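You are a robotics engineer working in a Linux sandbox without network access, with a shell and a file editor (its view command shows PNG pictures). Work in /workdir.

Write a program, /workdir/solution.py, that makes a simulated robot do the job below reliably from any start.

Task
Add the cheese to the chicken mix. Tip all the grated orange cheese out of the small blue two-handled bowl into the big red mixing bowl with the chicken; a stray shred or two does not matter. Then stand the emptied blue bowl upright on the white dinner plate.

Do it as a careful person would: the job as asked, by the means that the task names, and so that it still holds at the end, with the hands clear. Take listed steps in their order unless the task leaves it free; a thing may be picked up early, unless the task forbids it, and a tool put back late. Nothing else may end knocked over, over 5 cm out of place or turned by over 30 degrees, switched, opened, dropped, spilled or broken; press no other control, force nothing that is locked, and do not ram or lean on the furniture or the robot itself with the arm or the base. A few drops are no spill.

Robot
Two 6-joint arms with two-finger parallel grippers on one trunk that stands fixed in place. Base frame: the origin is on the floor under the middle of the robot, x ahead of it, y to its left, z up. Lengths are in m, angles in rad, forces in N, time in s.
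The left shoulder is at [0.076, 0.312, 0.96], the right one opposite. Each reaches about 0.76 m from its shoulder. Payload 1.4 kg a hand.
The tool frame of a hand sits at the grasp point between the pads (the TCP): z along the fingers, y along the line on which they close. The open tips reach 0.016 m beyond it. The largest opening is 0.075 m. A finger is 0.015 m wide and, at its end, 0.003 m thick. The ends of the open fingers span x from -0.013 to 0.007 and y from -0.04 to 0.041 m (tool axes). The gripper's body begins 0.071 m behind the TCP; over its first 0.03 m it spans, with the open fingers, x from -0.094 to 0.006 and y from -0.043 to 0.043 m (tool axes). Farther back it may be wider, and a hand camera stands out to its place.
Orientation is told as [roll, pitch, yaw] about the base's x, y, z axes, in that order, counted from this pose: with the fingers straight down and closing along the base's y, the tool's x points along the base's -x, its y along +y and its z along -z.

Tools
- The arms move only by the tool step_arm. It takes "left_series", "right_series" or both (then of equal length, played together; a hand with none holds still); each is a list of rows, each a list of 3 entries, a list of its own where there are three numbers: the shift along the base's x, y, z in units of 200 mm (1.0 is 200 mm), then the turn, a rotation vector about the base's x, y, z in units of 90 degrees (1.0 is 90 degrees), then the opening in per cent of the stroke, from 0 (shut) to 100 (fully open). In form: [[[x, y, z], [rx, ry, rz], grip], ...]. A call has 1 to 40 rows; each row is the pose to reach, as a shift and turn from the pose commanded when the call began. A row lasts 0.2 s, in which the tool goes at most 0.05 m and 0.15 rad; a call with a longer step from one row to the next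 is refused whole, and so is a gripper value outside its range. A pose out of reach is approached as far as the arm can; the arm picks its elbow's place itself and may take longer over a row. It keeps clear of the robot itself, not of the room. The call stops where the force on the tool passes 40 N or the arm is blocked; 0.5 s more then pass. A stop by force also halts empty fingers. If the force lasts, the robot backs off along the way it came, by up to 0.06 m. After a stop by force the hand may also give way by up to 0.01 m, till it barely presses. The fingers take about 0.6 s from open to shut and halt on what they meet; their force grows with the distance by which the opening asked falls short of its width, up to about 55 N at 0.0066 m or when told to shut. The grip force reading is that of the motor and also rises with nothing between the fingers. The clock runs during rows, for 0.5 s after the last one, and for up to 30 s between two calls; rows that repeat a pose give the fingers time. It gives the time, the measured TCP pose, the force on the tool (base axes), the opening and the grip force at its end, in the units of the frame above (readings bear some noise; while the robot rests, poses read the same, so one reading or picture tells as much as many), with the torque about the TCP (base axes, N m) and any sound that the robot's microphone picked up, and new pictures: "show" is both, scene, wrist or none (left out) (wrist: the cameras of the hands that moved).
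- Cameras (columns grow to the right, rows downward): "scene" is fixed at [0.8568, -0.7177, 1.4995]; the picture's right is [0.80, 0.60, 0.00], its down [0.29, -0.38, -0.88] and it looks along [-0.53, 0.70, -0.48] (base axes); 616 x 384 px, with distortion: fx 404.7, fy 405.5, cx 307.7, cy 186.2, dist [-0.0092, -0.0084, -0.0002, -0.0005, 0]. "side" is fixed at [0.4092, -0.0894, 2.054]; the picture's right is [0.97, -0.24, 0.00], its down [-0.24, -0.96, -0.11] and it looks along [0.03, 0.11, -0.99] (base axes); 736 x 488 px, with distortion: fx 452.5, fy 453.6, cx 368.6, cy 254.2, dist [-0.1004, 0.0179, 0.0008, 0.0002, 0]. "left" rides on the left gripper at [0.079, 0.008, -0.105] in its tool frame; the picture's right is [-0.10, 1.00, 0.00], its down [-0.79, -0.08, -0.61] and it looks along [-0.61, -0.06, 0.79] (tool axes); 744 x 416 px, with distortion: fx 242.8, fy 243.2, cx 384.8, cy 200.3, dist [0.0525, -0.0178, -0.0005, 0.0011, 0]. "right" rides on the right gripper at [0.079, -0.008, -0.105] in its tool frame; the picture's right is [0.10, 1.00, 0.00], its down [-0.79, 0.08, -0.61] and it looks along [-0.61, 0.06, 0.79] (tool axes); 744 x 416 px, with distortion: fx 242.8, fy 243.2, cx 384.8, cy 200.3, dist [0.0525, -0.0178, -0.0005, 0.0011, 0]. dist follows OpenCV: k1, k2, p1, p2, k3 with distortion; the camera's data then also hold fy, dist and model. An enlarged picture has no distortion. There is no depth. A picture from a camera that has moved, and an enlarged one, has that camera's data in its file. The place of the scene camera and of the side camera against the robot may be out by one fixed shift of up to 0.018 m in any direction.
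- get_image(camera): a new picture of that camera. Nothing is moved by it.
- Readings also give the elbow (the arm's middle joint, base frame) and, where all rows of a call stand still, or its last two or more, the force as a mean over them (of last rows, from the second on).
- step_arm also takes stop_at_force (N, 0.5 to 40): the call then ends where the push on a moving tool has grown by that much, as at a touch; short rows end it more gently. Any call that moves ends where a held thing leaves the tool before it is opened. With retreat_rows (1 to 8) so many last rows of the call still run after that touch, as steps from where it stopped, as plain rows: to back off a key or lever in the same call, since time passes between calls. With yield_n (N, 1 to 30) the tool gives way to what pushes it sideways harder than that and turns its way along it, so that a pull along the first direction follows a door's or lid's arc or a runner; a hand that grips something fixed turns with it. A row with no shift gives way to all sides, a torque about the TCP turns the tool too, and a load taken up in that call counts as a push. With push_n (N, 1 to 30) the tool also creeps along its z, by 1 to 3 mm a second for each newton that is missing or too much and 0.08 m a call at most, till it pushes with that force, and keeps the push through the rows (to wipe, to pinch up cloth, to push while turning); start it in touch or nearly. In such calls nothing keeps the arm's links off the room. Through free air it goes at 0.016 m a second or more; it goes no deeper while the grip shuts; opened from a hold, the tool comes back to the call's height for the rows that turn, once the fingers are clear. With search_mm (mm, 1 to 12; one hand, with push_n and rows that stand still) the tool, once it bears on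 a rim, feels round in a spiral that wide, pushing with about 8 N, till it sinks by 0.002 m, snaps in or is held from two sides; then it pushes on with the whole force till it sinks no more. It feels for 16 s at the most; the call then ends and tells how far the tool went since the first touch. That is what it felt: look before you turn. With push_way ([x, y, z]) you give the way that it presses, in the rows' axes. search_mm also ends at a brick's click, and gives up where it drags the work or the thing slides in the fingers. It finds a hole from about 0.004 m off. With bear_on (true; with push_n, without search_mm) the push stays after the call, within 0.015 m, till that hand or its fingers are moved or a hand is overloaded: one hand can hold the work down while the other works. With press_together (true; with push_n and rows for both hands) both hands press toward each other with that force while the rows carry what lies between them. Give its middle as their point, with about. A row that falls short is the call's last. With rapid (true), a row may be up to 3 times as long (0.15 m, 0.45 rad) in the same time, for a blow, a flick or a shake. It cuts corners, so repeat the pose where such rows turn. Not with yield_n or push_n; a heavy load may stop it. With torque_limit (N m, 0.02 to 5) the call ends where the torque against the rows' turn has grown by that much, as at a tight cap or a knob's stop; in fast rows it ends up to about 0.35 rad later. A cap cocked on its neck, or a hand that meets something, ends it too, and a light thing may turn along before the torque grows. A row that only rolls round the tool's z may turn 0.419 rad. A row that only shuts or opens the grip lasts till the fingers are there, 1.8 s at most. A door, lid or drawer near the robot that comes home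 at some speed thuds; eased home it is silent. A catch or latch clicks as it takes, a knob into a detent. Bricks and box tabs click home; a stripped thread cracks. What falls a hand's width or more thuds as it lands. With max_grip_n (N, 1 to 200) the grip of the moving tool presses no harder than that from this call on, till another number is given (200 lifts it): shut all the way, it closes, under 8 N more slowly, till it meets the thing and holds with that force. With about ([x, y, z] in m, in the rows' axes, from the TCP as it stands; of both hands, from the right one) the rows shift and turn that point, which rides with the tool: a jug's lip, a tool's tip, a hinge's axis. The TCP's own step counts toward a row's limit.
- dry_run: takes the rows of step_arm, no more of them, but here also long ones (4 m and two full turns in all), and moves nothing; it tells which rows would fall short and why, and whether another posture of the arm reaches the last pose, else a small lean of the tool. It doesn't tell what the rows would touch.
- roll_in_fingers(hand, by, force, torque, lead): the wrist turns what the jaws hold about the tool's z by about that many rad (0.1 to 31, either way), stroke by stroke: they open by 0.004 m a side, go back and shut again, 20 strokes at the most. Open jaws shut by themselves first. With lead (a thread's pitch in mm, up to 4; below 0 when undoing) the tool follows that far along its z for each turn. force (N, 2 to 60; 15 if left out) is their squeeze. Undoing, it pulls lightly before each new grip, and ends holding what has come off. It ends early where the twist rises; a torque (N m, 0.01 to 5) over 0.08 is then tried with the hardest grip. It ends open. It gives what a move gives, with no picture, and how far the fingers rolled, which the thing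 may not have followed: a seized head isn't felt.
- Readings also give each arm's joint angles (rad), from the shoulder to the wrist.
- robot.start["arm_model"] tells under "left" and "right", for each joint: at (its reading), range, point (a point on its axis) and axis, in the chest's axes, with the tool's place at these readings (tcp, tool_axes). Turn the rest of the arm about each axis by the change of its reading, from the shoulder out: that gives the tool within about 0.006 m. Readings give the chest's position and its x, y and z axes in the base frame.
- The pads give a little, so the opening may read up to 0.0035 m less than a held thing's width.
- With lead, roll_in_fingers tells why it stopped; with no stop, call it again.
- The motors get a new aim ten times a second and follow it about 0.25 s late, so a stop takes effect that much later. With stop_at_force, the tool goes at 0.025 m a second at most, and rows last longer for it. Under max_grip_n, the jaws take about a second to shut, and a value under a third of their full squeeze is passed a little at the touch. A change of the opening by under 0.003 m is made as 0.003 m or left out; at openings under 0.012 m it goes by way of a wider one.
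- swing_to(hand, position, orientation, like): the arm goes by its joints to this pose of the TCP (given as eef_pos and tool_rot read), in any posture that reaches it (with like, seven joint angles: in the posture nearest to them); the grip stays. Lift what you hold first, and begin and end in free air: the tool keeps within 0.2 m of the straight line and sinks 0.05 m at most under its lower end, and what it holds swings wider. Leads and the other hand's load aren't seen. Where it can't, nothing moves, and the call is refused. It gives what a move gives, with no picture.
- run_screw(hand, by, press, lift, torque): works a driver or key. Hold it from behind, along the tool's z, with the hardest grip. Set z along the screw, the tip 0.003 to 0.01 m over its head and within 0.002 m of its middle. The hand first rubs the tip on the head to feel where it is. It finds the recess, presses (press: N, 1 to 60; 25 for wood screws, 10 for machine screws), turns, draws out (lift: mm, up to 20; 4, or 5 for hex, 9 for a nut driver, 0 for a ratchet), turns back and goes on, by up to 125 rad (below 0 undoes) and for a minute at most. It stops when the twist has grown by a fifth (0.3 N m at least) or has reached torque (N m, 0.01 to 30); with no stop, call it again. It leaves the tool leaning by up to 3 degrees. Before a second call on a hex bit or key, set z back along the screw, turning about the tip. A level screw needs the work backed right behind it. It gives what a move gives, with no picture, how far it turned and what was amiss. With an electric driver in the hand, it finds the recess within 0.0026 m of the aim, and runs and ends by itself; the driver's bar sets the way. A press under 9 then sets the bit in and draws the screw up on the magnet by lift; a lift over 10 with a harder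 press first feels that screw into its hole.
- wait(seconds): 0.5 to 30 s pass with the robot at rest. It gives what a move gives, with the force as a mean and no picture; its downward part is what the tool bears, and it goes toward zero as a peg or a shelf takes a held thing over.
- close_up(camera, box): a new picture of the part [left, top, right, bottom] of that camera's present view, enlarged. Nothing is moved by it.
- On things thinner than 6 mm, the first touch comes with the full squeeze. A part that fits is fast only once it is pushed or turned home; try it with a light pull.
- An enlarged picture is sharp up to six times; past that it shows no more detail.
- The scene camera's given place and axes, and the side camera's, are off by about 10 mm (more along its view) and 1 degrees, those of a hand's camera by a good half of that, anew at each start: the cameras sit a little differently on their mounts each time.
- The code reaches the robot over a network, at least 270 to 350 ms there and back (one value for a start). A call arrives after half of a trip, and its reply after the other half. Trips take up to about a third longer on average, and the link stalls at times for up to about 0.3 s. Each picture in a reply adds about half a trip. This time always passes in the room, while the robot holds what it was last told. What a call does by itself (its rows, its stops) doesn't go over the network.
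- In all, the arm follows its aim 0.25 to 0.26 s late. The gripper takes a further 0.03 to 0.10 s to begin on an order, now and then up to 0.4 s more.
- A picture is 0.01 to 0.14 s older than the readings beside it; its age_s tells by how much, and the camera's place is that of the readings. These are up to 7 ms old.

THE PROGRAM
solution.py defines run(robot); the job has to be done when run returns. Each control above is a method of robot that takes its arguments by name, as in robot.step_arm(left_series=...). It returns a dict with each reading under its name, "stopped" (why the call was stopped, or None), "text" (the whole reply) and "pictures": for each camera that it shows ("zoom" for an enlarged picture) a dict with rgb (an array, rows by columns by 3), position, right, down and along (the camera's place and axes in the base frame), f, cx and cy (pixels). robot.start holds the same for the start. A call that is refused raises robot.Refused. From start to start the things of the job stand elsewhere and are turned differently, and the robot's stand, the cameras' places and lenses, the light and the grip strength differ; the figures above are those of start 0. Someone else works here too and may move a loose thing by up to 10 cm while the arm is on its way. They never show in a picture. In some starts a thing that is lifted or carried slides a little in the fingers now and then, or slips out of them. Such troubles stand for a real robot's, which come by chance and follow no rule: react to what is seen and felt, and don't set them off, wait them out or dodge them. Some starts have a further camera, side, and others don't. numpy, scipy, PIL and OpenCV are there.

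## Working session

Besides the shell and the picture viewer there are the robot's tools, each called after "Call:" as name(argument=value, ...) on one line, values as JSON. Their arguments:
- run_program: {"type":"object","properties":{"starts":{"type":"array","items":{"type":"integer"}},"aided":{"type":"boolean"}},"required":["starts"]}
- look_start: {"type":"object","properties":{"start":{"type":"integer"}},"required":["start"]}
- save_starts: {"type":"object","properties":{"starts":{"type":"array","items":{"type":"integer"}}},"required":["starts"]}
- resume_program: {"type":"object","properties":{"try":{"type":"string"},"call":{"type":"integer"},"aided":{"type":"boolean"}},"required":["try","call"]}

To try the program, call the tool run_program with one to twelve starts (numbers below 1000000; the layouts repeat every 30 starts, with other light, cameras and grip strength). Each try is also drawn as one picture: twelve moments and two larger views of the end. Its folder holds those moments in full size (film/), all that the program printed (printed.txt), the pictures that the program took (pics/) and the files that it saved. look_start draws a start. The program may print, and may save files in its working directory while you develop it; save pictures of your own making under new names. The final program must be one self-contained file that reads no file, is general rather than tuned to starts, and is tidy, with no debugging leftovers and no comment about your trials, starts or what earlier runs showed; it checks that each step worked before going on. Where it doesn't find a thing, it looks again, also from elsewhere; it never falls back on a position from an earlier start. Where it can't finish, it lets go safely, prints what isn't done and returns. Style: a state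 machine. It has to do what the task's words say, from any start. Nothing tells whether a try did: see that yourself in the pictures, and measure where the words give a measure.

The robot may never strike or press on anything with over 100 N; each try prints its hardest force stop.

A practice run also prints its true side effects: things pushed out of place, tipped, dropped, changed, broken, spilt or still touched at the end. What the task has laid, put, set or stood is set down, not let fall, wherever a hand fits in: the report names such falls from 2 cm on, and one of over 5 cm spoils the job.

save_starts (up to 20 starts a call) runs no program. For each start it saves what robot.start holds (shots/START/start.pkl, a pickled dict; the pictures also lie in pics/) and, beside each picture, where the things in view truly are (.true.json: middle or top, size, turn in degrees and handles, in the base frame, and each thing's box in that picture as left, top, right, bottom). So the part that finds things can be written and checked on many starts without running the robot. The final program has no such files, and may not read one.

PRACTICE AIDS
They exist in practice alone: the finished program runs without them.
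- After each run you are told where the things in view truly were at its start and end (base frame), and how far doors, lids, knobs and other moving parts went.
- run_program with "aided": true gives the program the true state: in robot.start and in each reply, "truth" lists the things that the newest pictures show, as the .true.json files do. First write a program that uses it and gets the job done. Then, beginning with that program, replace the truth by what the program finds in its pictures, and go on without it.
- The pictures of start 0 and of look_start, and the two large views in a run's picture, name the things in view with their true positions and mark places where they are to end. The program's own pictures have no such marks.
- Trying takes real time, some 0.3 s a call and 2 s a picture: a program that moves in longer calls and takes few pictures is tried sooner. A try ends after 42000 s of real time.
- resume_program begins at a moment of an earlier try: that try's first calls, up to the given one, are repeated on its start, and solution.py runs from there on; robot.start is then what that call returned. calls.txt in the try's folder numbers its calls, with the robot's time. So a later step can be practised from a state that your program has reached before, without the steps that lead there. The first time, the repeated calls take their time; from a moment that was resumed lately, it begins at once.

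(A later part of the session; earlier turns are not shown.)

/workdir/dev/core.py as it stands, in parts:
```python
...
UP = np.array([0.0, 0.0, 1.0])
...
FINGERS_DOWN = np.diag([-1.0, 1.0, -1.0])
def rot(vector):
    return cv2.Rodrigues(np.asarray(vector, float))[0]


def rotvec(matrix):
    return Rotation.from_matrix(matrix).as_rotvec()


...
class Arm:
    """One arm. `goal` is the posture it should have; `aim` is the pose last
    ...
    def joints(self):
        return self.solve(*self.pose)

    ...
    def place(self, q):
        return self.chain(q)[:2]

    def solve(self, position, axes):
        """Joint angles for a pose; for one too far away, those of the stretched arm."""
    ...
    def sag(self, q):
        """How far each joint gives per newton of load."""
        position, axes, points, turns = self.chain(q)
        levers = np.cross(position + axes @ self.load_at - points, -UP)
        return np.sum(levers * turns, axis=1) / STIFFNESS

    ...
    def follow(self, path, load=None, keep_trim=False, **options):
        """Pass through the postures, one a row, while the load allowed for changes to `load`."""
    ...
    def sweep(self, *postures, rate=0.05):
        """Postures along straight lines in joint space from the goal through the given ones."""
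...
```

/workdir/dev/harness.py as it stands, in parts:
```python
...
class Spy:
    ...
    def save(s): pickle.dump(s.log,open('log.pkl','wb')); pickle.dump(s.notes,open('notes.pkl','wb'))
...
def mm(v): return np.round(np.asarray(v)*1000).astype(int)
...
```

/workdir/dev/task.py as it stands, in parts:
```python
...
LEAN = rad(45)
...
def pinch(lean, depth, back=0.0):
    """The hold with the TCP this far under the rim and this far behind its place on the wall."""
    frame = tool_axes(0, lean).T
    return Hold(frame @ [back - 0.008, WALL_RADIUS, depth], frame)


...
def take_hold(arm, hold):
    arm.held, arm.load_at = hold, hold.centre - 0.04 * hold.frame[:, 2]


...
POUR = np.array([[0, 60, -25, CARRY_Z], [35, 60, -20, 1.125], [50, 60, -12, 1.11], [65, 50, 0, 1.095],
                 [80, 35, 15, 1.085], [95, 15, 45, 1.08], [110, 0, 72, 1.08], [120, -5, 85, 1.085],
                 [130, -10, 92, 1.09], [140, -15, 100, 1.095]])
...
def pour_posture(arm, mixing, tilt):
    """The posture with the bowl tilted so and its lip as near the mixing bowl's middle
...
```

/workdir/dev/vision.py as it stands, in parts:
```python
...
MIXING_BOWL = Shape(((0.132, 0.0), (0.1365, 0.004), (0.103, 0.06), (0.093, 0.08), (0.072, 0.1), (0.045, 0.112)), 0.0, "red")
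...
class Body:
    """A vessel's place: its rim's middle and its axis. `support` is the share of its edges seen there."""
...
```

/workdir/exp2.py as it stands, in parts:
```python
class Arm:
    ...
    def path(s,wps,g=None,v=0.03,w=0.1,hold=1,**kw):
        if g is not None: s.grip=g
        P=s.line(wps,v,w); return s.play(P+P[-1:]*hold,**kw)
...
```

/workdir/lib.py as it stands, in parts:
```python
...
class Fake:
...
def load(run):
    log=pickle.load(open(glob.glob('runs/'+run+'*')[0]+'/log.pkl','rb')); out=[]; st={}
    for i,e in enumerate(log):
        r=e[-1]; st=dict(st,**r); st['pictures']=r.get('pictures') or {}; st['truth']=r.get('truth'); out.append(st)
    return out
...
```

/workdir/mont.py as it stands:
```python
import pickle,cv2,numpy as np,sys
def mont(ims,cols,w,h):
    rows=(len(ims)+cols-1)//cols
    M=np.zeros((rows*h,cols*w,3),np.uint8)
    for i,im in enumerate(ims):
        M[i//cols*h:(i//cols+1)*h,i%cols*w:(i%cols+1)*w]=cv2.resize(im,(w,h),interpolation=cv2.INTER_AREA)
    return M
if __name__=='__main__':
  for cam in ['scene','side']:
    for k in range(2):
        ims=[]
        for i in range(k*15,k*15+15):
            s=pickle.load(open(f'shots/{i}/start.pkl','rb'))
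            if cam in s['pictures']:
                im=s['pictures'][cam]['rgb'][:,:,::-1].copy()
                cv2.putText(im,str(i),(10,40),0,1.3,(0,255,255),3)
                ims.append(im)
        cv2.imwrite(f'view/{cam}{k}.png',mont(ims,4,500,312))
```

View /workdir/view/a.png

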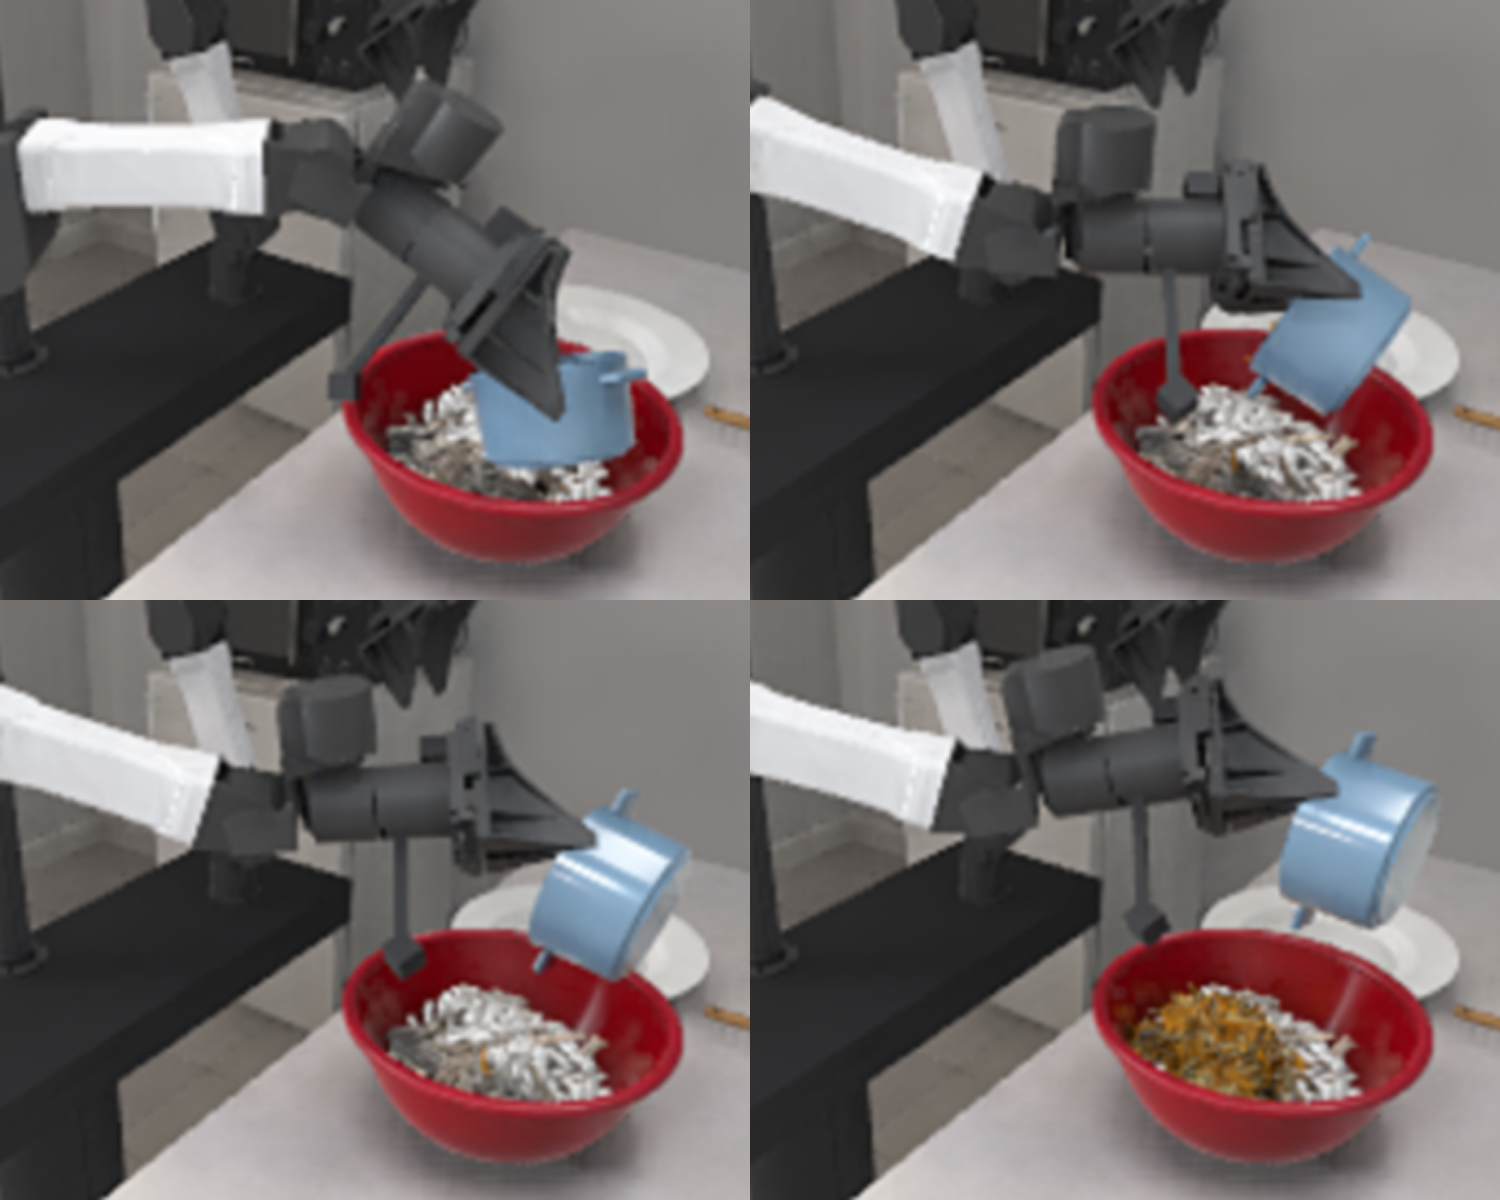

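```bash
cd /workdir; cat > gap.py <<'EOF'
from lib import *
import sys
run=sys.argv[1]; side=sys.argv[2] if len(sys.argv)>2 else 'right'
log=pickle.load(open(glob.glob('runs/'+run+'*')[0]+'/log.pkl','rb'))
A=Arm(Fake(log[0][2]),side); aim=A.pose; t=0
for i,(n,kw,r) in enumerate(log):
    if n=='step_arm' and side+'_series' in kw:
        rows=kw[side+'_series']; s,tn,g=rows[-1]
        prev=aim
        aim=(aim[0]+np.array(s)*0.2,rot(np.array(tn)*np.pi/2)@aim[1]); A.reply=r; p,R=A.pose
        print(i,len(rows),'dt %.1f'%(r['time_s']-t),'gap',np.round((p-aim[0])*1000),'%.0f mm %.2f rad'%(1000*np.linalg.norm(p-aim[0]),np.linalg.norm(rotvec(R@aim[1].T))),'dq',np.round(A.joints-A.solve(*aim),2),'q3 %.2f'%A.joints[2],'F',r[side+'_force'],'camz %.3f'%(p+R@[0.079,0,-0.105])[2],(r['stopped'] or '')[:45])
        if r['stopped'] or any('out of reach' in k for k in r): aim=(p,R)
    t=r.get('time_s',t)
EOF
python gap.py 014 | tail -28; echo; python gap.py 012 | sed -n 12,30p; sed -n 1,200p runs/014_start0/calls.txt | sed -n 28,32p
```

```text
20 4 dt 1.9 gap [1. 3. 6.] 6 mm 0.01 rad dq [ 0.   -0.01 -0.02  0.02 -0.01  0.  ] q3 2.02 F [-1.4, 1.5, 3.7] camz 0.975 
21 1 dt 1.0 gap [1. 3. 6.] 6 mm 0.01 rad dq [ 0.   -0.01 -0.02  0.02 -0.01  0.  ] q3 2.02 F [-0.7, 0.5, 3.1] camz 0.975 
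22 9 dt 3.0 gap [-26.   0. -48.] 55 mm 0.19 rad dq [ 0.    0.05  0.04  0.09  0.01 -0.02] q3 1.94 F [0.3, 1.1, -9.5] camz 0.996 
23 9 dt 2.6 gap [-19.  -3. -45.] 49 mm 0.19 rad dq [-0.    0.04  0.05  0.09  0.01 -0.03] q3 1.68 F [-0.8, -0.9, -9.5] camz 1.086 
24 1 dt 1.0 gap [-21.  -3. -47.] 52 mm 0.20 rad dq [-0.    0.04  0.05  0.1   0.01 -0.03] q3 1.68 F [-0.3, -0.4, -8.3] camz 1.087 
26 17 dt 4.5 gap [-10. -10. -40.] 42 mm 0.16 rad dq [-0.01  0.03  0.03  0.09  0.01 -0.02] q3 0.61 F [-5.4, -2.9, -10.5] camz 1.149 
27 1 dt 1.0 gap [-10. -10. -39.] 42 mm 0.16 rad dq [-0.01  0.03  0.03  0.09  0.01 -0.02] q3 0.61 F [-6.1, -1.0, -9.5] camz 1.149 
29 22 dt 6.1 gap [  -6.  -10. -148.] 148 mm 0.48 rad dq [-0.01  0.1   0.08  0.29 -0.01 -0.04] q3 0.79 F [2.2, 0.7, -5.6] camz 1.065 stopped in row 22 (right hand): the arm was b
30 1 dt 1.0 gap [-0. -0. -1.] 1 mm 0.00 rad dq [0. 0. 0. 0. 0. 0.] q3 0.79 F [1.3, 0.4, -3.6] camz 1.065 
32 13 dt 3.2 gap [34. 17.  2.] 38 mm 0.20 rad dq [ 0.07  0.18 -0.24 -0.02  0.21 -0.09] q3 0.36 F [2.2, 1.3, -6.6] camz 1.155 
33 1 dt 1.0 gap [0. 1. 0.] 1 mm 0.01 rad dq [ 0.    0.   -0.01  0.   -0.    0.  ] q3 0.35 F [0.8, 0.9, -6.0] camz 1.155 
35 11 dt 3.4 gap [-7. -3. 20.] 22 mm 0.07 rad dq [ 0.01  0.06 -0.19  0.12  0.04  0.06] q3 0.41 F [-3.1, -0.1, -10.2] camz 1.197 
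36 1 dt 1.0 gap [-7. -3. 21.] 22 mm 0.07 rad dq [ 0.01  0.06 -0.2   0.12  0.04  0.06] q3 0.41 F [-2.3, 0.0, -7.6] camz 1.197 
38 19 dt 5.0 gap [ 10.   2. -11.] 15 mm 0.05 rad dq [-0.02  0.07 -0.1   0.06 -0.07  0.01] q3 0.48 F [-4.7, -4.0, -10.4] camz 1.160 
40 40 dt 9.7 gap [ 35.  22. -94.] 102 mm 0.44 rad dq [-0.07  0.12 -0.16  0.42 -0.24  0.16] q3 1.35 F [1.3, 1.0, -4.4] camz 1.096 stopped in row 40 (right hand): the arm was b
41 1 dt 1.5 gap [ -5.  -2. -71.] 71 mm 0.21 rad dq [ 0.    0.03  0.03  0.15 -0.   -0.  ] q3 1.38 F [1.2, 0.6, -3.8] camz 1.047 stopped in row 1 (right hand): the arm was bl
42 1 dt 1.2 gap [-0. -1. -6.] 6 mm 0.02 rad dq [-0.    0.    0.    0.01  0.    0.  ] q3 1.38 F [0.9, 0.6, -3.9] camz 1.043 
44 27 dt 5.8 gap [16. 19. 20.] 32 mm 0.32 rad dq [ 0.12  0.14 -0.26  0.04  0.24 -0.2 ] q3 0.37 F [1.1, 0.5, -7.5] camz 1.178 
45 1 dt 1.0 gap [0. 0. 0.] 0 mm 0.00 rad dq [-0.    0.   -0.01  0.   -0.    0.  ] q3 0.36 F [0.1, 1.2, -7.2] camz 1.178 
47 10 dt 3.2 gap [-4. -2. 16.] 16 mm 0.07 rad dq [ 0.02  0.08 -0.21  0.12  0.07  0.05] q3 0.38 F [1.5, 0.8, -3.3] camz 1.206 
48 1 dt 1.0 gap [-4. -2. 16.] 16 mm 0.07 rad dq [ 0.02  0.07 -0.21  0.12  0.07  0.05] q3 0.38 F [-0.8, 1.0, -3.5] camz 1.206 
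50 21 dt 5.4 gap [  5.  -1. -20.] 20 mm 0.04 rad dq [-0.01 -0.    0.06 -0.03 -0.02 -0.02] q3 0.68 F [-1.6, -1.8, -7.0] camz 1.148 
52 40 dt 9.3 gap [ 31.  16. -53.] 63 mm 0.23 rad dq [-0.06  0.09 -0.09  0.19 -0.18  0.11] q3 1.41 F [9.6, 6.7, -3.0] camz 1.125 
53 35 dt 7.8 gap [28. 17.  4.] 33 mm 0.33 rad dq [-0.06 -0.06 -0.14  0.38 -0.21  0.15] q3 1.82 F [0.3, 1.4, -1.3] camz 1.228 
54 11 dt 3.0 gap [ 30.  19. -12.] 37 mm 0.35 rad dq [-0.06 -0.05 -0.12  0.38 -0.22  0.14] q3 1.85 F [-2.5, -1.3, -5.2] camz 1.214 
55 24 dt 5.7 gap [ 21.  10. -15.] 28 mm 0.16 rad dq [-0.06  0.04 -0.08  0.12 -0.19  0.09] q3 1.41 F [-4.8, -3.0, -5.6] camz 1.151 
58 37 dt 9.3 gap [ 3.  4. 11.] 12 mm 0.06 rad dq [ 0.02  0.01 -0.04 -0.01  0.04  0.04] q3 0.59 F [-3.7, -1.6, -9.7] camz 1.189 
59 12 dt 2.3 gap [-22. 100.  34.] 108 mm 0.22 rad dq [ 0.28 -0.06 -0.05  0.05  0.11  0.01] q3 0.31 F [-0.8, -0.5, -3.7] camz 1.221 

18 19 dt 5.0 gap [  5.  -2. -79.] 79 mm 0.24 rad dq [-0.01  0.06  0.03  0.15 -0.01 -0.  ] q3 0.80 F [14.1, 8.4, 1.1] camz 1.109 
20 13 dt 3.9 gap [ 13.   4. -91.] 92 mm 0.26 rad dq [-0.    0.07  0.02  0.17  0.01  0.01] q3 1.28 F [8.0, 4.3, -3.6] camz 1.090 
22 10 dt 3.2 gap [ 19.   9. -92.] 94 mm 0.26 rad dq [-0.    0.07  0.03  0.17  0.01  0.02] q3 1.53 F [6.7, 4.1, -4.2] camz 1.089 
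24 6 dt 2.5 gap [ 26.  12. -91.] 95 mm 0.27 rad dq [-0.    0.07  0.02  0.17  0.02  0.03] q3 1.68 F [6.7, 3.7, -5.0] camz 1.105 
26 7 dt 2.7 gap [ 29.  14. -82.] 88 mm 0.26 rad dq [-0.01  0.06  0.02  0.17  0.01  0.04] q3 1.80 F [6.7, 2.6, -5.3] camz 1.131 
28 9 dt 3.0 gap [ 23.  11. -52.] 58 mm 0.18 rad dq [-0.    0.03  0.02  0.12  0.01  0.04] q3 1.88 F [2.3, 1.7, -3.6] camz 1.167 
30 4 dt 2.1 gap [ 23.   9. -40.] 47 mm 0.16 rad dq [-0.01  0.02  0.02  0.11  0.01  0.04] q3 1.91 F [0.4, -1.2, -1.9] camz 1.180 
33 40 dt 9.7 gap [ -2.   4. -49.] 49 mm 0.16 rad dq [ 0.01  0.05  0.02  0.08 -0.01 -0.01] q3 0.61 F [8.2, 6.7, 0.4] camz 1.131 
34 6 dt 2.0 gap [ -4.  -1. -35.] 36 mm 0.13 rad dq [ 0.    0.03  0.03  0.05 -0.   -0.02] q3 0.63 F [7.6, 4.7, 0.5] camz 1.140 
36 7 dt 2.7 gap [ -6.  -6. -24.] 26 mm 0.11 rad dq [-0.    0.02  0.03  0.05 -0.   -0.02] q3 0.53 F [-1.3, -2.7, -5.5] camz 1.167 
51 3 dt 1.4 gap [ -8. -13. -19.] 24 mm 0.11 rad dq [-0.01  0.02  0.    0.08 -0.   -0.01] q3 0.51 F [0.0, -3.2, -6.1] camz 1.166 
53 3 dt 1.0 gap [ 3.  3. 10.] 11 mm 0.05 rad dq [-0.   -0.01 -0.01 -0.03 -0.    0.01] q3 0.51 F [-0.4, -2.6, -4.8] camz 1.166 
54 4 dt 1.8 gap [5. 4. 7.] 9 mm 0.04 rad dq [ 0.   -0.   -0.01 -0.03  0.    0.01] q3 0.50 F [0.6, -1.2, -2.1] camz 1.168 
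55 8 dt 1.0 gap [  6.  -3. -11.] 13 mm 0.02 rad dq [-0.01 -0.05  0.15 -0.09 -0.01 -0.01] q3 0.51 F [1.0, 0.2, -2.3] camz 1.168 
58 12 dt 3.7 gap [ 7. 11. 15.] 20 mm 0.09 rad dq [ 0.01 -0.01 -0.03 -0.03 -0.04  0.05] q3 1.31 F [0.8, -0.3, 0.1] camz 1.210 
28 52.7 s step_arm
29 58.8 s step_arm
30 59.8 s step_arm
31 61.2 s step_arm
32 64.4 s step_arm
```

```bash
cd /workdir; python - <<'EOF'
from lib import *
log=pickle.load(open('runs/014_start0/log.pkl','rb'))
print({k:v for k,v in log[29][2].items() if k not in('pictures','truth')})
print({k:v for k,v in log[32][2].items() if k not in('pictures','truth')})
side='right'
A=Arm(Fake(log[0][2]),side); aim=A.pose
for i,(n,kw,r) in enumerate(log[:29]):
    if n=='step_arm' and side+'_series' in kw:
        s,tn,g=kw[side+'_series'][-1]
        aim=(aim[0]+np.array(s)*0.2,rot(np.array(tn)*np.pi/2)@aim[1])
print(aim[0].tolist(),rotvec(aim[1]).tolist())
for c in (29,40):
    rows=log[c][1]['right_series']; P=np.array([r[0] for r in rows])*200; R=[rot(np.array(r[1])*np.pi/2) for r in rows]
    print(c,np.round(np.linalg.norm(np.diff(P,axis=0),axis=1),1),np.round([np.linalg.norm(rotvec(b@a.T)) for a,b in zip(R,R[1:])],3))
log=pickle.load(open('runs/012_start0/log.pkl','rb'))
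for c in (18,20,22,24,26):
    rows=log[c][1]['right_series']; P=np.array([r[0] for r in rows])*200; R=[rot(np.array(r[1])*np.pi/2) for r in rows]
    print('012',c,np.round(np.linalg.norm(np.diff(P,axis=0),axis=1),1),np.round([np.linalg.norm(rotvec(b@a.T)) for a,b in zip(R,R[1:])],3))
EOF
grep -h -i "blocked" runs/0[01]*/printed.txt | cut -c1-200 | head -20
```

```text
{'stopped': 'stopped in row 22 (right hand): the arm was blocked; the commanded pose is now the measured one', 'text': "time_s: 58.8\nleft_eef_pos: [0.3006, 0.3284, 1.1699]\nleft_tool_rot: [-0.002, -0.67, -0.007]\nleft_force: [0.3, -0.1, 0.1]\nleft_torque: [0.01, -0.01, 0.01]\nleft_opening: 0.0752\nleft_gripper_force: 0.2\nleft_joint angles: [-0.169, -0.288, 0.0, 1.344, 1.422, 1.461, -0.138]\nleft_elbow: [0.006, 0.2912, 1.213]\nright_eef_pos: [0.6308, -0.0606, 1.0873]\nright_tool_rot: [-0.703, -0.991, 0.819]\nright_force: [2.2, 0.7, -5.6]\nright_torque: [-0.29, -0.24, -0.09]\nright_opening: 0.0072\nright_gripper_force: 54.9\nright_joint angles: [0.525, 0.735, 0.0, 0.785, 0.532, 2.021, -0.176]\nright_elbow: [0.23, -0.201, 1.156]\nright joints allow a turn about the tool's z of: [2.094, -1.92]\nchest position: [0.0002, -0.0, 0.96]\nchest axes: [[1.0, 0.0, -0.0003], [0.0, 1.0, 0.0], [0.0003, 0.0, 1.0]]\nstops so far: 1\nstopped in row 22 (right hand): the arm was blocked; the commanded pose is now the measured one", 'time_s': 58.8, 'left_eef_pos': [0.3006, 0.3284, 1.1699], 'left_tool_rot': [-0.002, -0.67, -0.007], 'left_force': [0.3, -0.1, 0.1], 'left_torque': [0.01, -0.01, 0.01], 'left_opening': 0.0752, 'left_gripper_force': 0.2, 'left_joint angles': [-0.169, -0.288, 0.0, 1.344, 1.422, 1.461, -0.138], 'left_elbow': [0.006, 0.2912, 1.213], 'right_eef_pos': [0.6308, -0.0606, 1.0873], 'right_tool_rot': [-0.703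, -0.991, 0.819], 'right_force': [2.2, 0.7, -5.6], 'right_torque': [-0.29, -0.24, -0.09], 'right_opening': 0.0072, 'right_gripper_force': 54.9, 'right_joint angles': [0.525, 0.735, 0.0, 0.785, 0.532, 2.021, -0.176], 'right_elbow': [0.23, -0.201, 1.156], "right joints allow a turn about the tool's z of": [2.094, -1.92], 'chest position': [0.0002, -0.0, 0.96], 'chest axes': [[1.0, 0.0, -0.0003], [0.0, 1.0, 0.0], [0.0003, 0.0, 1.0]], 'stops so far': 1, 'stopped in row 22 (right hand)': 'the arm was blocked; the commanded pose is now the measured one'}
{'stopped': None, 'text': "time_s: 64.4\nleft_eef_pos: [0.3006, 0.3284, 1.1699]\nleft_tool_rot: [-0.002, -0.67, -0.007]\nleft_force: [0.8, 0.7, 0.5]\nleft_torque: [0.0, -0.01, 0.07]\nleft_opening: 0.0752\nleft_gripper_force: 0.1\nleft_joint angles: [-0.169, -0.288, 0.0, 1.344, 1.422, 1.461, -0.138]\nleft_elbow: [0.006, 0.2912, 1.213]\nright_eef_pos: [0.5712, -0.0956, 1.1706]\nright_tool_rot: [-0.139, -1.04, 0.201]\nright_force: [2.2, 1.3, -6.6]\nright_torque: [-0.4, -0.05, -0.06]\nright_opening: 0.006\nright_gripper_force: 55.0\nright_joint angles: [0.48, 0.707, 0.0, 0.358, 1.075, 1.95, 0.152]\nright_elbow: [0.2301, -0.2109, 1.161]\nright hand out of reach, approached as far as the arm can: row 10 (row 10: the arm is stretched; short by 0.009 m and 0.052 rad)\nright joints allow a turn about the tool's z of: [1.745, 0.0]\nchest position: [0.0001, -0.0, 0.96]\nchest axes: [[1.0, 0.0, -0.0002], [0.0, 1.0, 0.0], [0.0002, 0.0, 1.0]]\nstops so far: 1", 'time_s': 64.4, 'left_eef_pos': [0.3006, 0.3284, 1.1699], 'left_tool_rot': [-0.002, -0.67, -0.007], 'left_force': [0.8, 0.7, 0.5], 'left_torque': [0.0, -0.01, 0.07], 'left_opening': 0.0752, 'left_gripper_force': 0.1, 'left_joint angles': [-0.169, -0.288, 0.0, 1.344, 1.422, 1.461, -0.138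], 'left_elbow': [0.006, 0.2912, 1.213], 'right_eef_pos': [0.5712, -0.0956, 1.1706], 'right_tool_rot': [-0.139, -1.04, 0.201], 'right_force': [2.2, 1.3, -6.6], 'right_torque': [-0.4, -0.05, -0.06], 'right_opening': 0.006, 'right_gripper_force': 55.0, 'right_joint angles': [0.48, 0.707, 0.0, 0.358, 1.075, 1.95, 0.152], 'right_elbow': [0.2301, -0.2109, 1.161], 'right hand out of reach, approached as far as the arm can': 'row 10 (row 10: the arm is stretched; short by 0.009 m and 0.052 rad)', "right joints allow a turn about the tool's z of": [1.745, 0.0], 'chest position': [0.0001, -0.0, 0.96], 'chest axes': [[1.0, 0.0, -0.0002], [0.0, 1.0, 0.0], [0.0002, 0.0, 1.0]], 'stops so far': 1}
[0.5371868653355537, -0.11223339464980725, 1.1688142496416831] [-0.0906131122967973, 2.2175870261278248, 0.17196398684867883]
29 [ 4.9  4.8  4.7 11.3 11.   8.8  8.5  8.5  8.2  5.5  5.3  5.2 10.   9.5  5.1  4.9  4.7  3.6  3.4  3.1  0. ] [0.029 0.028 0.028 0.042 0.042 0.042 0.041 0.042 0.041 0.028 0.027 0.027 0.041 0.04  0.027 0.027 0.027 0.027 0.027 0.026 0.   ]
40 [5.6 5.5 5.5 5.4 3.  3.1 3.2 0.8 0.8 0.7 0.8 1.2 1.1 1.1 1.1 1.1 1.4 1.4 1.5 1.5 1.4 1.5 1.6 1.6 1.5 1.6 1.7 1.7 2.5 2.6 2.7 2.7 2.9 3.  2.9 3.  3.1 3.2 3.3] [0.02  0.02  0.02  0.02  0.012 0.012 0.012 0.014 0.014 0.014 0.014 0.019 0.019 0.019 0.02  0.02  0.026 0.026 0.026 0.026 0.026 0.026 0.027 0.027 0.026 0.026 0.026 0.027
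 0.038 0.038 0.038 0.04  0.04  0.04  0.04  0.04  0.04  0.046 0.046]
012 18 [ 7.3  9.4  9.1  4.8  4.7  4.5 11.1 10.6  5.8  5.7  5.5  8.   7.8  7.5  3.8  3.5  3.3  3.1] [0.046 0.046 0.045 0.031 0.03  0.03  0.046 0.045 0.031 0.03  0.03  0.036 0.036 0.036 0.027 0.027 0.027 0.027]
012 20 [1.6 1.5 1.4 1.4 1.8 1.8 1.8 1.9 1.7 1.7 1.8 1.9] [0.022 0.022 0.022 0.022 0.027 0.027 0.027 0.027 0.027 0.027 0.027 0.028]
012 22 [1.7 1.9 2.  2.5 2.7 2.8 2.7 2.8 3. ] [0.027 0.027 0.028 0.039 0.039 0.04  0.039 0.039 0.039]
012 24 [4.7 5.  5.3 5.1 5.4] [0.058 0.058 0.058 0.057 0.057]
012 26 [5.5 5.4 5.6 3.7 3.8 3.8] [0.057 0.056 0.056 0.037 0.037 0.037]
pour75 right t 38.8 err mm [  8.    7.9 -69. ] deg [-4.1 12.8  3.4] F [1.6, 1.6, -5.1] T [-0.16, -0.19, -0.05] open 0.0056 55.4 q [0.567, 0.492, 0.0, 1.524, -0.398, 1.707, -0.853] stopped in row 8 (ri
pour90 right t 42.9 err mm [ 24.8  15.8 -85.9] deg [-5.2 14.7  4. ] F [0.5, 1.2, -4.7] T [-0.09, -0.18, 0.02] open 0.0044 55.3 q [0.567, 0.527, 0.0, 1.635, -0.628, 1.532, -1.126] stopped in row 11 (ri
pour90 right t 43.4 err mm [ 18.1  11.4 -70.8] deg [-3.4 13.4  5.7] F [2.0, 0.1, -4.0] T [-0.11, -0.21, 0.0] open 0.0066 50.2 q [0.483, 0.841, 0.0, 1.082, -0.421, 1.499, -1.122] stopped in row 8 (righ
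pour105 right t 47.5 err mm [ 34.4  17.3 -87.2] deg [-5.  13.9  4.3] F [1.2, 1.7, -3.4] T [0.03, -0.19, -0.03] open 0.0066 50.3 q [0.494, 0.878, 0.0, 1.196, -0.653, 1.391, -1.405] stopped in row 11 (r
pour120 right t 51.9 err mm [ 36.  19. -59.] deg [-4.1 11.3  3.6] F [0.5, 1.6, -3.1] T [0.0, -0.08, -0.01] open 0.0066 49.9 q [0.501, 0.871, 0.0, 1.292, -0.913, 1.295, -1.623] stopped in row 12 (right
   !! 29 step_arm stopped in row 22 (right hand): the arm was blocked; the commanded pose is now the measured one []
pour: the right arm stopped: stopped in row 22 (right hand): the arm was blocked; the commanded pose is now the measured one
   !! 40 step_arm stopped in row 40 (right hand): the arm was blocked; the commanded pose is now the measured one []
pour: the right arm stopped: stopped in row 40 (right hand): the arm was blocked; the commanded pose is now the measured one
   !! 41 step_arm stopped in row 1 (right hand): the arm was blocked; the commanded pose is now the measured one []
carry_on: the right arm stopped: stopped in row 1 (right hand): the arm was blocked; the commanded pose is now the measured one
```

```bash
cd /workdir; for r in 010_start0 010_start4 011_start0; do echo $r; python gap.py $r | grep -B1 stopped; done
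cat > dev/e3.py <<'EOF'

def run(robot):
    global S
    S=Spy(robot)
    try: probe(S)
    except Exception: traceback.print_exc(file=sys.stdout)
    finally: S.save()
def probe(S):
    A=Arm(S,'right'); A.grip=0; take_hold(A,pinch(LEAN,0.025)); A.load=6.7
    A.aim=(np.array([0.5371868653355537, -0.11223339464980725, 1.1688142496416831]),rot([-0.0906131122967973, 2.2175870261278248, 0.17196398684867883]))
    red=Body(MIXING_BOWL,np.array([0.571,0.021,1.022]),UP); POUR[:,3]+=0.07; POUR[0,3]=1.15
    A.goal=A.joints
    def say(tag,r=None):
        p,R=A.pose; print(S.n,tag,'gap %.0f mm %.2f rad'%(1000*np.linalg.norm(p-A.aim[0]),np.linalg.norm(rotvec(R@A.aim[1].T))),'miss',mm(p-A.place(A.goal)[0]),'z %.3f'%p[2],'F',A.reply['right_force'],'t',A.reply['time_s'])
    def resync(q):
        cmd=q-A.load*A.sag(q); p,R=A.place(cmd)
        A.reply=S.swing_to(hand='right',position=list(p),orientation=list(Rotation.from_matrix(R@FINGERS_DOWN).as_euler('xyz')),like=[cmd[0],cmd[1],0,*cmd[2:]])
        A.aim=(p,R); A.goal=q; A.trim*=0; say('resync'); print('     ',A.reply['text'].split('stops so far')[1][:200] if 'stops so far' in A.reply['text'] else A.reply['text'][-200:])
    def attempt(tag,path):
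        try: A.follow(path); say(tag)
        except Upset as e:
            print(S.n,tag,'UPSET rows',len(path),e); resync(path[-1])
    for th in (10,20,30,40,50):
        q=pour_posture(A,red,th)[0]
        attempt(f'go {th}',A.sweep(q,rate=0.06))
        attempt(f'still1 {th}',[q])
        attempt(f'still4 {th}',[q]*4)
    p,R=A.place(q)
    for step in (0.001,0.003,0.008):
        for sgn in (1,-1):
            p0=A.place(A.goal)[0]
            attempt(f'side {step*sgn}',[A.solve(p0+sgn*step*k*np.array([-0.5,0.86,0]),R) for k in range(1,5)])
    for step in (0.01,0.04):
        for sgn in (-1,1):
            q0=A.goal; attempt(f'roll {step*sgn}',[q0+np.array([0,0,0,0,0,-sgn*step*k]) for k in range(1,4)])
EOF
cat dev/core.py dev/vision.py dev/task.py dev/harness.py dev/e3.py > solution.py
```

```text
010_start0
010_start4
011_start0
Traceback (most recent call last):
  File "/workdir/gap.py", line 5, in <module>
    A=Arm(Fake(log[0][2]),side); aim=A.pose; t=0
               ~~~~~~^^^
IndexError: tuple index out of range
Traceback (most recent call last):
  File "/workdir/gap.py", line 5, in <module>
    A=Arm(Fake(log[0][2]),side); aim=A.pose; t=0
               ~~~~~~^^^
IndexError: tuple index out of range
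Traceback (most recent call last):
  File "/workdir/gap.py", line 5, in <module>
    A=Arm(Fake(log[0][2]),side); aim=A.pose; t=0
               ~~~~~~^^^
IndexError: tuple index out of range
```

Call:
resume_program(try="014_start0", call=28, aided=true)

```text
start 0: the program ran to its end; ended at 94 s after 28 calls; force stops 0; side effects: cheese bowl tipped; cheese bowl is still touched; picture: runs/015_start0/film.png
truly, at the start (base frame, m): cheese bowl middle [0.476, -0.298, 0.946], turned -141.0 degrees; mixing bowl middle [0.57, 0.02, 0.966], turned -90.0 degrees; dinner plate middle [0.52, 0.32, 0.922], turned -90.0 degrees; spoon rest middle [0.687, -0.285, 0.917], turned -89.0 degrees; wooden spoon middle [0.687, -0.295, 0.922], turned -89.0 degrees; right pan cupboard door middle [0.409, -0.453, 0.511], turned to 0.0 degrees (shut 0.0, open 108.0)
truly, at the end (base frame, m): cheese bowl middle [0.645, 0.016, 1.183], turned -100.0 degrees; mixing bowl middle [0.57, 0.02, 0.966], turned -90.0 degrees; dinner plate middle [0.52, 0.32, 0.922], turned -90.0 degrees; spoon rest middle [0.687, -0.285, 0.917], turned -89.0 degrees; wooden spoon middle [0.687, -0.295, 0.922], turned -89.0 degrees
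truly, parts that move: right pan cupboard door turns from 0 (shut) to 108 (open) degrees: 0 at the start, 0 to 0 on the way, 0 at the end
 -1.8] t 59.4
6 still4 20 gap 67 mm 0.22 rad miss [ 5 -2 -6] z 1.178 F [6.4, 2.3, -2.3] t 60.9
7 go 30 gap 63 mm 0.23 rad miss [-1 -6  6] z 1.219 F [-0.7, -1.9, -6.9] t 62.4
8 still1 30 gap 63 mm 0.23 rad miss [-1 -6  6] z 1.219 F [-1.9, -2.3, -7.5] t 63.4
9 still4 30 gap 63 mm 0.23 rad miss [-1 -6  6] z 1.219 F [-1.0, -2.1, -8.6] t 65.0
10 go 40 gap 65 mm 0.23 rad miss [ -4 -10  13] z 1.243 F [6.5, 2.9, -0.2] t 66.8
11 still1 40 gap 65 mm 0.23 rad miss [-4 -9 13] z 1.243 F [1.1, -1.5, -4.7] t 67.8
12 still4 40 gap 65 mm 0.23 rad miss [-4 -9 13] z 1.243 F [0.6, -1.2, -4.3] t 69.4
13 go 50 gap 71 mm 0.22 rad miss [-4 -8 18] z 1.252 F [2.2, 0.6, -1.9] t 71.4
14 still1 50 gap 71 mm 0.23 rad miss [-4 -8 18] z 1.252 F [1.2, 0.3, -3.8] t 72.4
15 still4 50 gap 71 mm 0.23 rad miss [-4 -8 17] z 1.252 F [0.3, -0.1, -3.1] t 74.1
16 side 0.001 gap 74 mm 0.23 rad miss [  0 -10  15] z 1.249 F [-12.0, -7.9, -14.4] t 75.7
17 side -0.001 gap 74 mm 0.23 rad miss [-2 -6 15] z 1.249 F [-4.6, -2.6, -7.8] t 77.3
18 side 0.003 gap 77 mm 0.23 rad miss [-1 -6 12] z 1.246 F [-4.6, -4.4, -9.9] t 78.9
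19 side -0.003 gap 77 mm 0.23 rad miss [-3 -2 13] z 1.247 F [2.6, 2.5, -3.9] t 80.5
20 side 0.008 gap 76 mm 0.23 rad miss [-1 -7 11] z 1.245 F [-1.5, -2.6, -7.8] t 82.1
21 side -0.008 gap 79 mm 0.24 rad miss [-1 -3 10] z 1.244 F [-6.2, -2.9, -10.1] t 83.7
   !! 22 step_arm stopped in row 3 (right hand): the arm was blocked; the commanded pose is now the measured one []
22 roll -0.01 UPSET rows 3 the right arm stopped: stopped in row 3 (right hand): the arm was blocked; the commanded pose is now the measured one
23 resync gap 108 mm 0.29 rad miss [  6   2 -18] z 1.216 F [8.7, 4.3, -2.6] t 86.7
      : 1
24 roll 0.01 gap 104 mm 0.28 rad miss [  5   2 -13] z 1.221 F [10.6, 6.4, -1.1] t 88.1
   !! 25 step_arm stopped in row 3 (right hand): the arm was blocked; the commanded pose is now the measured one []
25 roll -0.04 UPSET rows 3 the right arm stopped: stopped in row 3 (right hand): the arm was blocked; the commanded pose is now the measured one
26 resync gap 113 mm 0.31 rad miss [  7   3 -21] z 1.211 F [-2.9, -2.2, -10.0] t 91.1
      : 2
   !! 27 step_arm stopped in row 3 (right hand): the arm was blocked; the commanded pose is now the measured one []
27 roll 0.04 UPSET rows 3 the right arm stopped: stopped in row 3 (right hand): the arm was blocked; the commanded pose is now the measured one
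28 resync gap 110 mm 0.29 rad miss [  7   2 -19] z 1.215 F [-2.2, -1.8, -9.3] t 94.2
      : 3
```

```bash
cd /workdir; head -8 runs/015_start0/printed.txt; python - <<'EOF'
from lib import *
for run in ('010_start0','010_start4','011_start0'):
    log=pickle.load(open(f'runs/{run}/log.pkl','rb'))
    for i,e in enumerate(log):
        r=e[-1]
        if r.get('stopped'):
            kw=e[-2]; rows=kw.get('right_series') or kw.get('left_series')
            print(run,i,len(rows),r['stopped'][:40])
log=pickle.load(open('runs/015_start0/log.pkl','rb'))
for i,e in enumerate(log):
    r=e[-1]; print(i,e[0],r['right_joint angles'],r['right_torque'],r['right_force'],bool(r.get('stopped')))
EOF
grep -h "pour" runs/010_start0/printed.txt runs/010_start4/printed.txt runs/011_start0/printed.txt| cut -c1-250
```

```text
1 go 10 gap 51 mm 0.19 rad miss [ 0 -2  3] z 1.158 F [6.4, 2.6, 0.0] t 54.3
2 still1 10 gap 51 mm 0.19 rad miss [ 0 -2  3] z 1.157 F [3.6, 1.3, -3.4] t 55.3
3 still4 10 gap 51 mm 0.19 rad miss [ 0 -2  3] z 1.157 F [3.7, 1.7, -2.0] t 56.9
4 go 20 gap 67 mm 0.22 rad miss [ 5 -2 -6] z 1.177 F [2.3, 1.4, -4.4] t 58.3
5 still1 20 gap 67 mm 0.22 rad miss [ 5 -2 -6] z 1.178 F [7.2, 2.0, -1.8] t 59.4
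6 still4 20 gap 67 mm 0.22 rad miss [ 5 -2 -6] z 1.178 F [6.4, 2.3, -2.3] t 60.9
7 go 30 gap 63 mm 0.23 rad miss [-1 -6  6] z 1.219 F [-0.7, -1.9, -6.9] t 62.4
8 still1 30 gap 63 mm 0.23 rad miss [-1 -6  6] z 1.219 F [-1.9, -2.3, -7.5] t 63.4
pour45 right t 32.3 err mm [ 10.9   3.5 -32.6] deg [-1.4  4.1  2.9] F [6.3, 3.7, -2.6] T [-0.24, 0.17, -0.04] open 0.0056 55.0 q [0.555, 0.733, 0.0, 0.747, 0.421, 2.032, -0.408] None []
pour60 right t 35.3 err mm [ 11.6  11.1 -13.4] deg [0.7 2.1 2.6] F [7.4, 4.9, -2.4] T [-0.23, 0.14, -0.05] open 0.0056 55.6 q [0.576, 0.557, 0.0, 1.211, -0.175, 1.913, -0.632] None []
pour75 right t 38.8 err mm [  8.    7.9 -69. ] deg [-4.1 12.8  3.4] F [1.6, 1.6, -5.1] T [-0.16, -0.19, -0.05] open 0.0056 55.4 q [0.567, 0.492, 0.0, 1.524, -0.398, 1.707, -0.853] stopped in row 8 (right hand): the arm was blocked; the commanded pose
pour90 right t 42.9 err mm [ 24.8  15.8 -85.9] deg [-5.2 14.7  4. ] F [0.5, 1.2, -4.7] T [-0.09, -0.18, 0.02] open 0.0044 55.3 q [0.567, 0.527, 0.0, 1.635, -0.628, 1.532, -1.126] stopped in row 11 (right hand): the arm was blocked; the commanded pose
pour105 right t 46.8 err mm [ 23.   12.  -10.3] deg [-0.5  2.7  4.1] F [5.4, 3.9, -5.4] T [-0.08, 0.3, -0.01] open 0.0044 55.2 q [0.572, 0.504, 0.0, 1.717, -1.012, 1.396, -1.417] None []
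pour120 right t 49.8 err mm [-3.  -0.3 34. ] deg [ 1.3 -3.6  3.5] F [1.8, 2.0, -2.5] T [-0.07, 0.37, -0.01] open 0.0044 54.8 q [0.581, 0.456, 0.0, 1.852, -1.319, 1.281, -1.66] None []
pour135 right t 52.0 err mm [13.2 -2.5  7.2] deg [ 0.8  9.1 -0. ] F [-0.5, -0.3, -2.2] T [-0.13, 0.34, 0.01] open 0.0044 55.3 q [0.586, 0.473, 0.0, 1.934, -1.417, 1.288, -1.733] None [('right hand out of reach, approached as far as the arm can', 'row
pour45 right t 33.6 err mm [ 10.3   2.  -27.1] deg [-0.7  3.8  2.7] F [6.8, 3.3, -1.9] T [-0.23, -0.04, -0.08] open 0.0073 50.0 q [0.476, 0.838, 0.0, 0.539, 0.515, 2.032, -0.405] None []
pour60 right t 36.7 err mm [ 6.7  6.6 -6.4] deg [0.5 1.9 2.5] F [-13.2, -6.7, -11.4] T [-0.19, -0.04, -0.06] open 0.0073 50.1 q [0.497, 0.956, 0.0, 0.496, 0.141, 1.915, -0.639] None []
pour75 right t 39.8 err mm [ 13.6  10.4 -29.2] deg [0.9 3.6 3.6] F [18.0, 10.1, -3.6] T [-0.25, 0.12, -0.11] open 0.0073 50.4 q [0.49, 0.918, 0.0, 0.822, -0.304, 1.709, -0.864] None []
pour90 right t 43.4 err mm [ 18.1  11.4 -70.8] deg [-3.4 13.4  5.7] F [2.0, 0.1, -4.0] T [-0.11, -0.21, 0.0] open 0.0066 50.2 q [0.483, 0.841, 0.0, 1.082, -0.421, 1.499, -1.122] stopped in row 8 (right hand): the arm was blocked; the commanded pose i
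pour105 right t 47.5 err mm [ 34.4  17.3 -87.2] deg [-5.  13.9  4.3] F [1.2, 1.7, -3.4] T [0.03, -0.19, -0.03] open 0.0066 50.3 q [0.494, 0.878, 0.0, 1.196, -0.653, 1.391, -1.405] stopped in row 11 (right hand): the arm was blocked; the commanded pos
pour120 right t 51.9 err mm [ 36.  19. -59.] deg [-4.1 11.3  3.6] F [0.5, 1.6, -3.1] T [0.0, -0.08, -0.01] open 0.0066 49.9 q [0.501, 0.871, 0.0, 1.292, -0.913, 1.295, -1.623] stopped in row 12 (right hand): the arm was blocked; the commanded pose is
pour135 right t 55.6 err mm [ 7.2  6.4 11.1] deg [-0.  -0.1  2.4] F [-6.6, -2.5, -2.3] T [-0.04, 0.35, 0.0] open 0.0066 50.6 q [0.494, 0.869, 0.0, 1.332, -1.323, 1.183, -1.782] None []Traceback (most recent call last):
  File "<stdin>", line 7, in <module>
AttributeError: 'str' object has no attribute 'get'
```

```bash
cd /workdir; python - <<'EOF'
s=open('dev/e3.py').read()
i=s.index("    for th in (10,20")
s=s[:i]+'''    q=pour_posture(A,red,50)[0]; A.load=7.0
    attempt('go',A.sweep(*[pour_posture(A,red,t)[0] for t in (10,20,30,40,50)],rate=0.08)); resync(q)
    p,R=A.place(q); side=np.array([-0.5,0.86,0])
    def via(*offs): return [A.solve(p+np.array(o),R) for o in offs]
    for name,way in (('up',UP),('side',side),('down',-UP)):
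        for step in (0.002,0.005,0.012):
            attempt(f'{name} {step}',via(-way*step,-way*2*step,-way*2*step,-way*step,0*way))
    attempt('up then still',via(-UP*0.005,-UP*0.01,-UP*0.01,-UP*0.005,0*UP,0*UP))
    attempt('long still mid, up',via(*[-UP*0.005]*12,0*UP))
    attempt('two rows',via(-UP*0.005,0*UP))
    attempt('still',via(0*UP))
'''
open('dev/e3.py','w').write(s)
EOF
cat dev/core.py dev/vision.py dev/task.py dev/harness.py dev/e3.py > solution.py
```

```text
(no output)
```

Call:
resume_program(try="014_start0", call=28, aided=true)

```text
start 0: the program ran to its end; ended at 84 s after 16 calls; force stops 0; side effects: cheese bowl tipped; cheese bowl is still touched; picture: runs/016_start0/film.png
truly, at the start (base frame, m): cheese bowl middle [0.476, -0.298, 0.946], turned -141.0 degrees; mixing bowl middle [0.57, 0.02, 0.966], turned -90.0 degrees; dinner plate middle [0.52, 0.32, 0.922], turned -90.0 degrees; spoon rest middle [0.687, -0.285, 0.917], turned -89.0 degrees; wooden spoon middle [0.687, -0.295, 0.922], turned -89.0 degrees; right pan cupboard door middle [0.409, -0.453, 0.511], turned to 0.0 degrees (shut 0.0, open 108.0)
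truly, at the end (base frame, m): cheese bowl middle [0.637, 0.007, 1.207], turned -102.0 degrees; mixing bowl middle [0.57, 0.02, 0.966], turned -90.0 degrees; dinner plate middle [0.52, 0.32, 0.922], turned -90.0 degrees; spoon rest middle [0.687, -0.285, 0.917], turned -89.0 degrees; wooden spoon middle [0.687, -0.295, 0.922], turned -89.0 degrees
truly, parts that move: right pan cupboard door turns from 0 (shut) to 108 (open) degrees: 0 at the start, 0 to 0 on the way, 0 at the end
1 go gap 71 mm 0.23 rad miss [ -4 -10  21] z 1.255 F [3.1, 0.4, -1.8] t 57.1
2 resync gap 72 mm 0.23 rad miss [ -4 -10  21] z 1.255 F [1.7, -0.8, -2.8] t 58.1
      angles: [0.534, 0.611, 0.0, 0.763, 0.141, 1.936, -0.393]
right_elbow: [0.207, -0.213, 1.176]
chest position: [0.0001, -0.0, 0.96]
chest axes: [[1.0, 0.0, -0.0001], [0.0, 1.0, 0.0], [0.0001, 0.0, 1.0]]
3 up 0.002 gap 77 mm 0.23 rad miss [-2 -7 16] z 1.250 F [-5.9, -4.6, -11.0] t 59.9
4 up 0.005 gap 80 mm 0.24 rad miss [-1 -7 14] z 1.248 F [-8.7, -6.2, -13.3] t 61.7
5 up 0.012 gap 77 mm 0.23 rad miss [-2 -8 16] z 1.251 F [-11.1, -7.1, -13.9] t 63.5
6 side 0.002 gap 77 mm 0.24 rad miss [-2 -7 16] z 1.250 F [-4.4, -4.1, -10.2] t 65.3
7 side 0.005 gap 80 mm 0.24 rad miss [  1 -10  13] z 1.248 F [0.2, -1.7, -6.0] t 67.2
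8 side 0.012 gap 81 mm 0.25 rad miss [ 0 -6 12] z 1.246 F [-10.4, -6.6, -13.8] t 69.0
9 down 0.002 gap 79 mm 0.24 rad miss [ 0 -6 15] z 1.249 F [5.4, 2.4, -1.2] t 70.9
   !! 10 step_arm stopped in row 5 (right hand): the arm was blocked; the commanded pose is now the measured one []
10 down 0.005 UPSET rows 5 the right arm stopped: stopped in row 5 (right hand): the arm was blocked; the commanded pose is now the measured one
11 resync gap 108 mm 0.29 rad miss [  9  -1 -13] z 1.222 F [-1.5, -1.4, -10.2] t 74.3
      : 1
12 down 0.012 gap 113 mm 0.31 rad miss [  8  -1 -19] z 1.216 F [12.7, 7.2, -0.5] t 76.1
13 up then still gap 84 mm 0.25 rad miss [ 0 -5 10] z 1.244 F [-2.2, -1.5, -8.1] t 78.2
14 long still mid, up gap 88 mm 0.25 rad miss [ 1 -5  6] z 1.240 F [-3.6, -3.8, -10.5] t 81.7
15 two rows gap 88 mm 0.26 rad miss [ 1 -5  5] z 1.239 F [-2.7, -3.1, -9.7] t 82.9
16 still gap 88 mm 0.26 rad miss [ 1 -5  5] z 1.240 F [-1.9, -1.7, -8.3] t 83.9
```

```bash
cd /workdir; grep -v '!!' runs/016_start0/printed.txt | cut -c1-150
```

```text
1 go gap 71 mm 0.23 rad miss [ -4 -10  21] z 1.255 F [3.1, 0.4, -1.8] t 57.1
2 resync gap 72 mm 0.23 rad miss [ -4 -10  21] z 1.255 F [1.7, -0.8, -2.8] t 58.1
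      angles: [0.534, 0.611, 0.0, 0.763, 0.141, 1.936, -0.393]
right_elbow: [0.207, -0.213, 1.176]
chest position: [0.0001, -0.0, 0.96]
chest axes: [[1.0, 0.0, -0.0001], [0.0, 1.0, 0.0], [0.0001, 0.0, 1.0]]
3 up 0.002 gap 77 mm 0.23 rad miss [-2 -7 16] z 1.250 F [-5.9, -4.6, -11.0] t 59.9
4 up 0.005 gap 80 mm 0.24 rad miss [-1 -7 14] z 1.248 F [-8.7, -6.2, -13.3] t 61.7
5 up 0.012 gap 77 mm 0.23 rad miss [-2 -8 16] z 1.251 F [-11.1, -7.1, -13.9] t 63.5
6 side 0.002 gap 77 mm 0.24 rad miss [-2 -7 16] z 1.250 F [-4.4, -4.1, -10.2] t 65.3
7 side 0.005 gap 80 mm 0.24 rad miss [  1 -10  13] z 1.248 F [0.2, -1.7, -6.0] t 67.2
8 side 0.012 gap 81 mm 0.25 rad miss [ 0 -6 12] z 1.246 F [-10.4, -6.6, -13.8] t 69.0
9 down 0.002 gap 79 mm 0.24 rad miss [ 0 -6 15] z 1.249 F [5.4, 2.4, -1.2] t 70.9
10 down 0.005 UPSET rows 5 the right arm stopped: stopped in row 5 (right hand): the arm was blocked; the commanded pose is now the measured one
11 resync gap 108 mm 0.29 rad miss [  9  -1 -13] z 1.222 F [-1.5, -1.4, -10.2] t 74.3
      : 1
12 down 0.012 gap 113 mm 0.31 rad miss [  8  -1 -19] z 1.216 F [12.7, 7.2, -0.5] t 76.1
13 up then still gap 84 mm 0.25 rad miss [ 0 -5 10] z 1.244 F [-2.2, -1.5, -8.1] t 78.2
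14 long still mid, up gap 88 mm 0.25 rad miss [ 1 -5  6] z 1.240 F [-3.6, -3.8, -10.5] t 81.7
15 two rows gap 88 mm 0.26 rad miss [ 1 -5  5] z 1.239 F [-2.7, -3.1, -9.7] t 82.9
16 still gap 88 mm 0.26 rad miss [ 1 -5  5] z 1.240 F [-1.9, -1.7, -8.3] t 83.9
```

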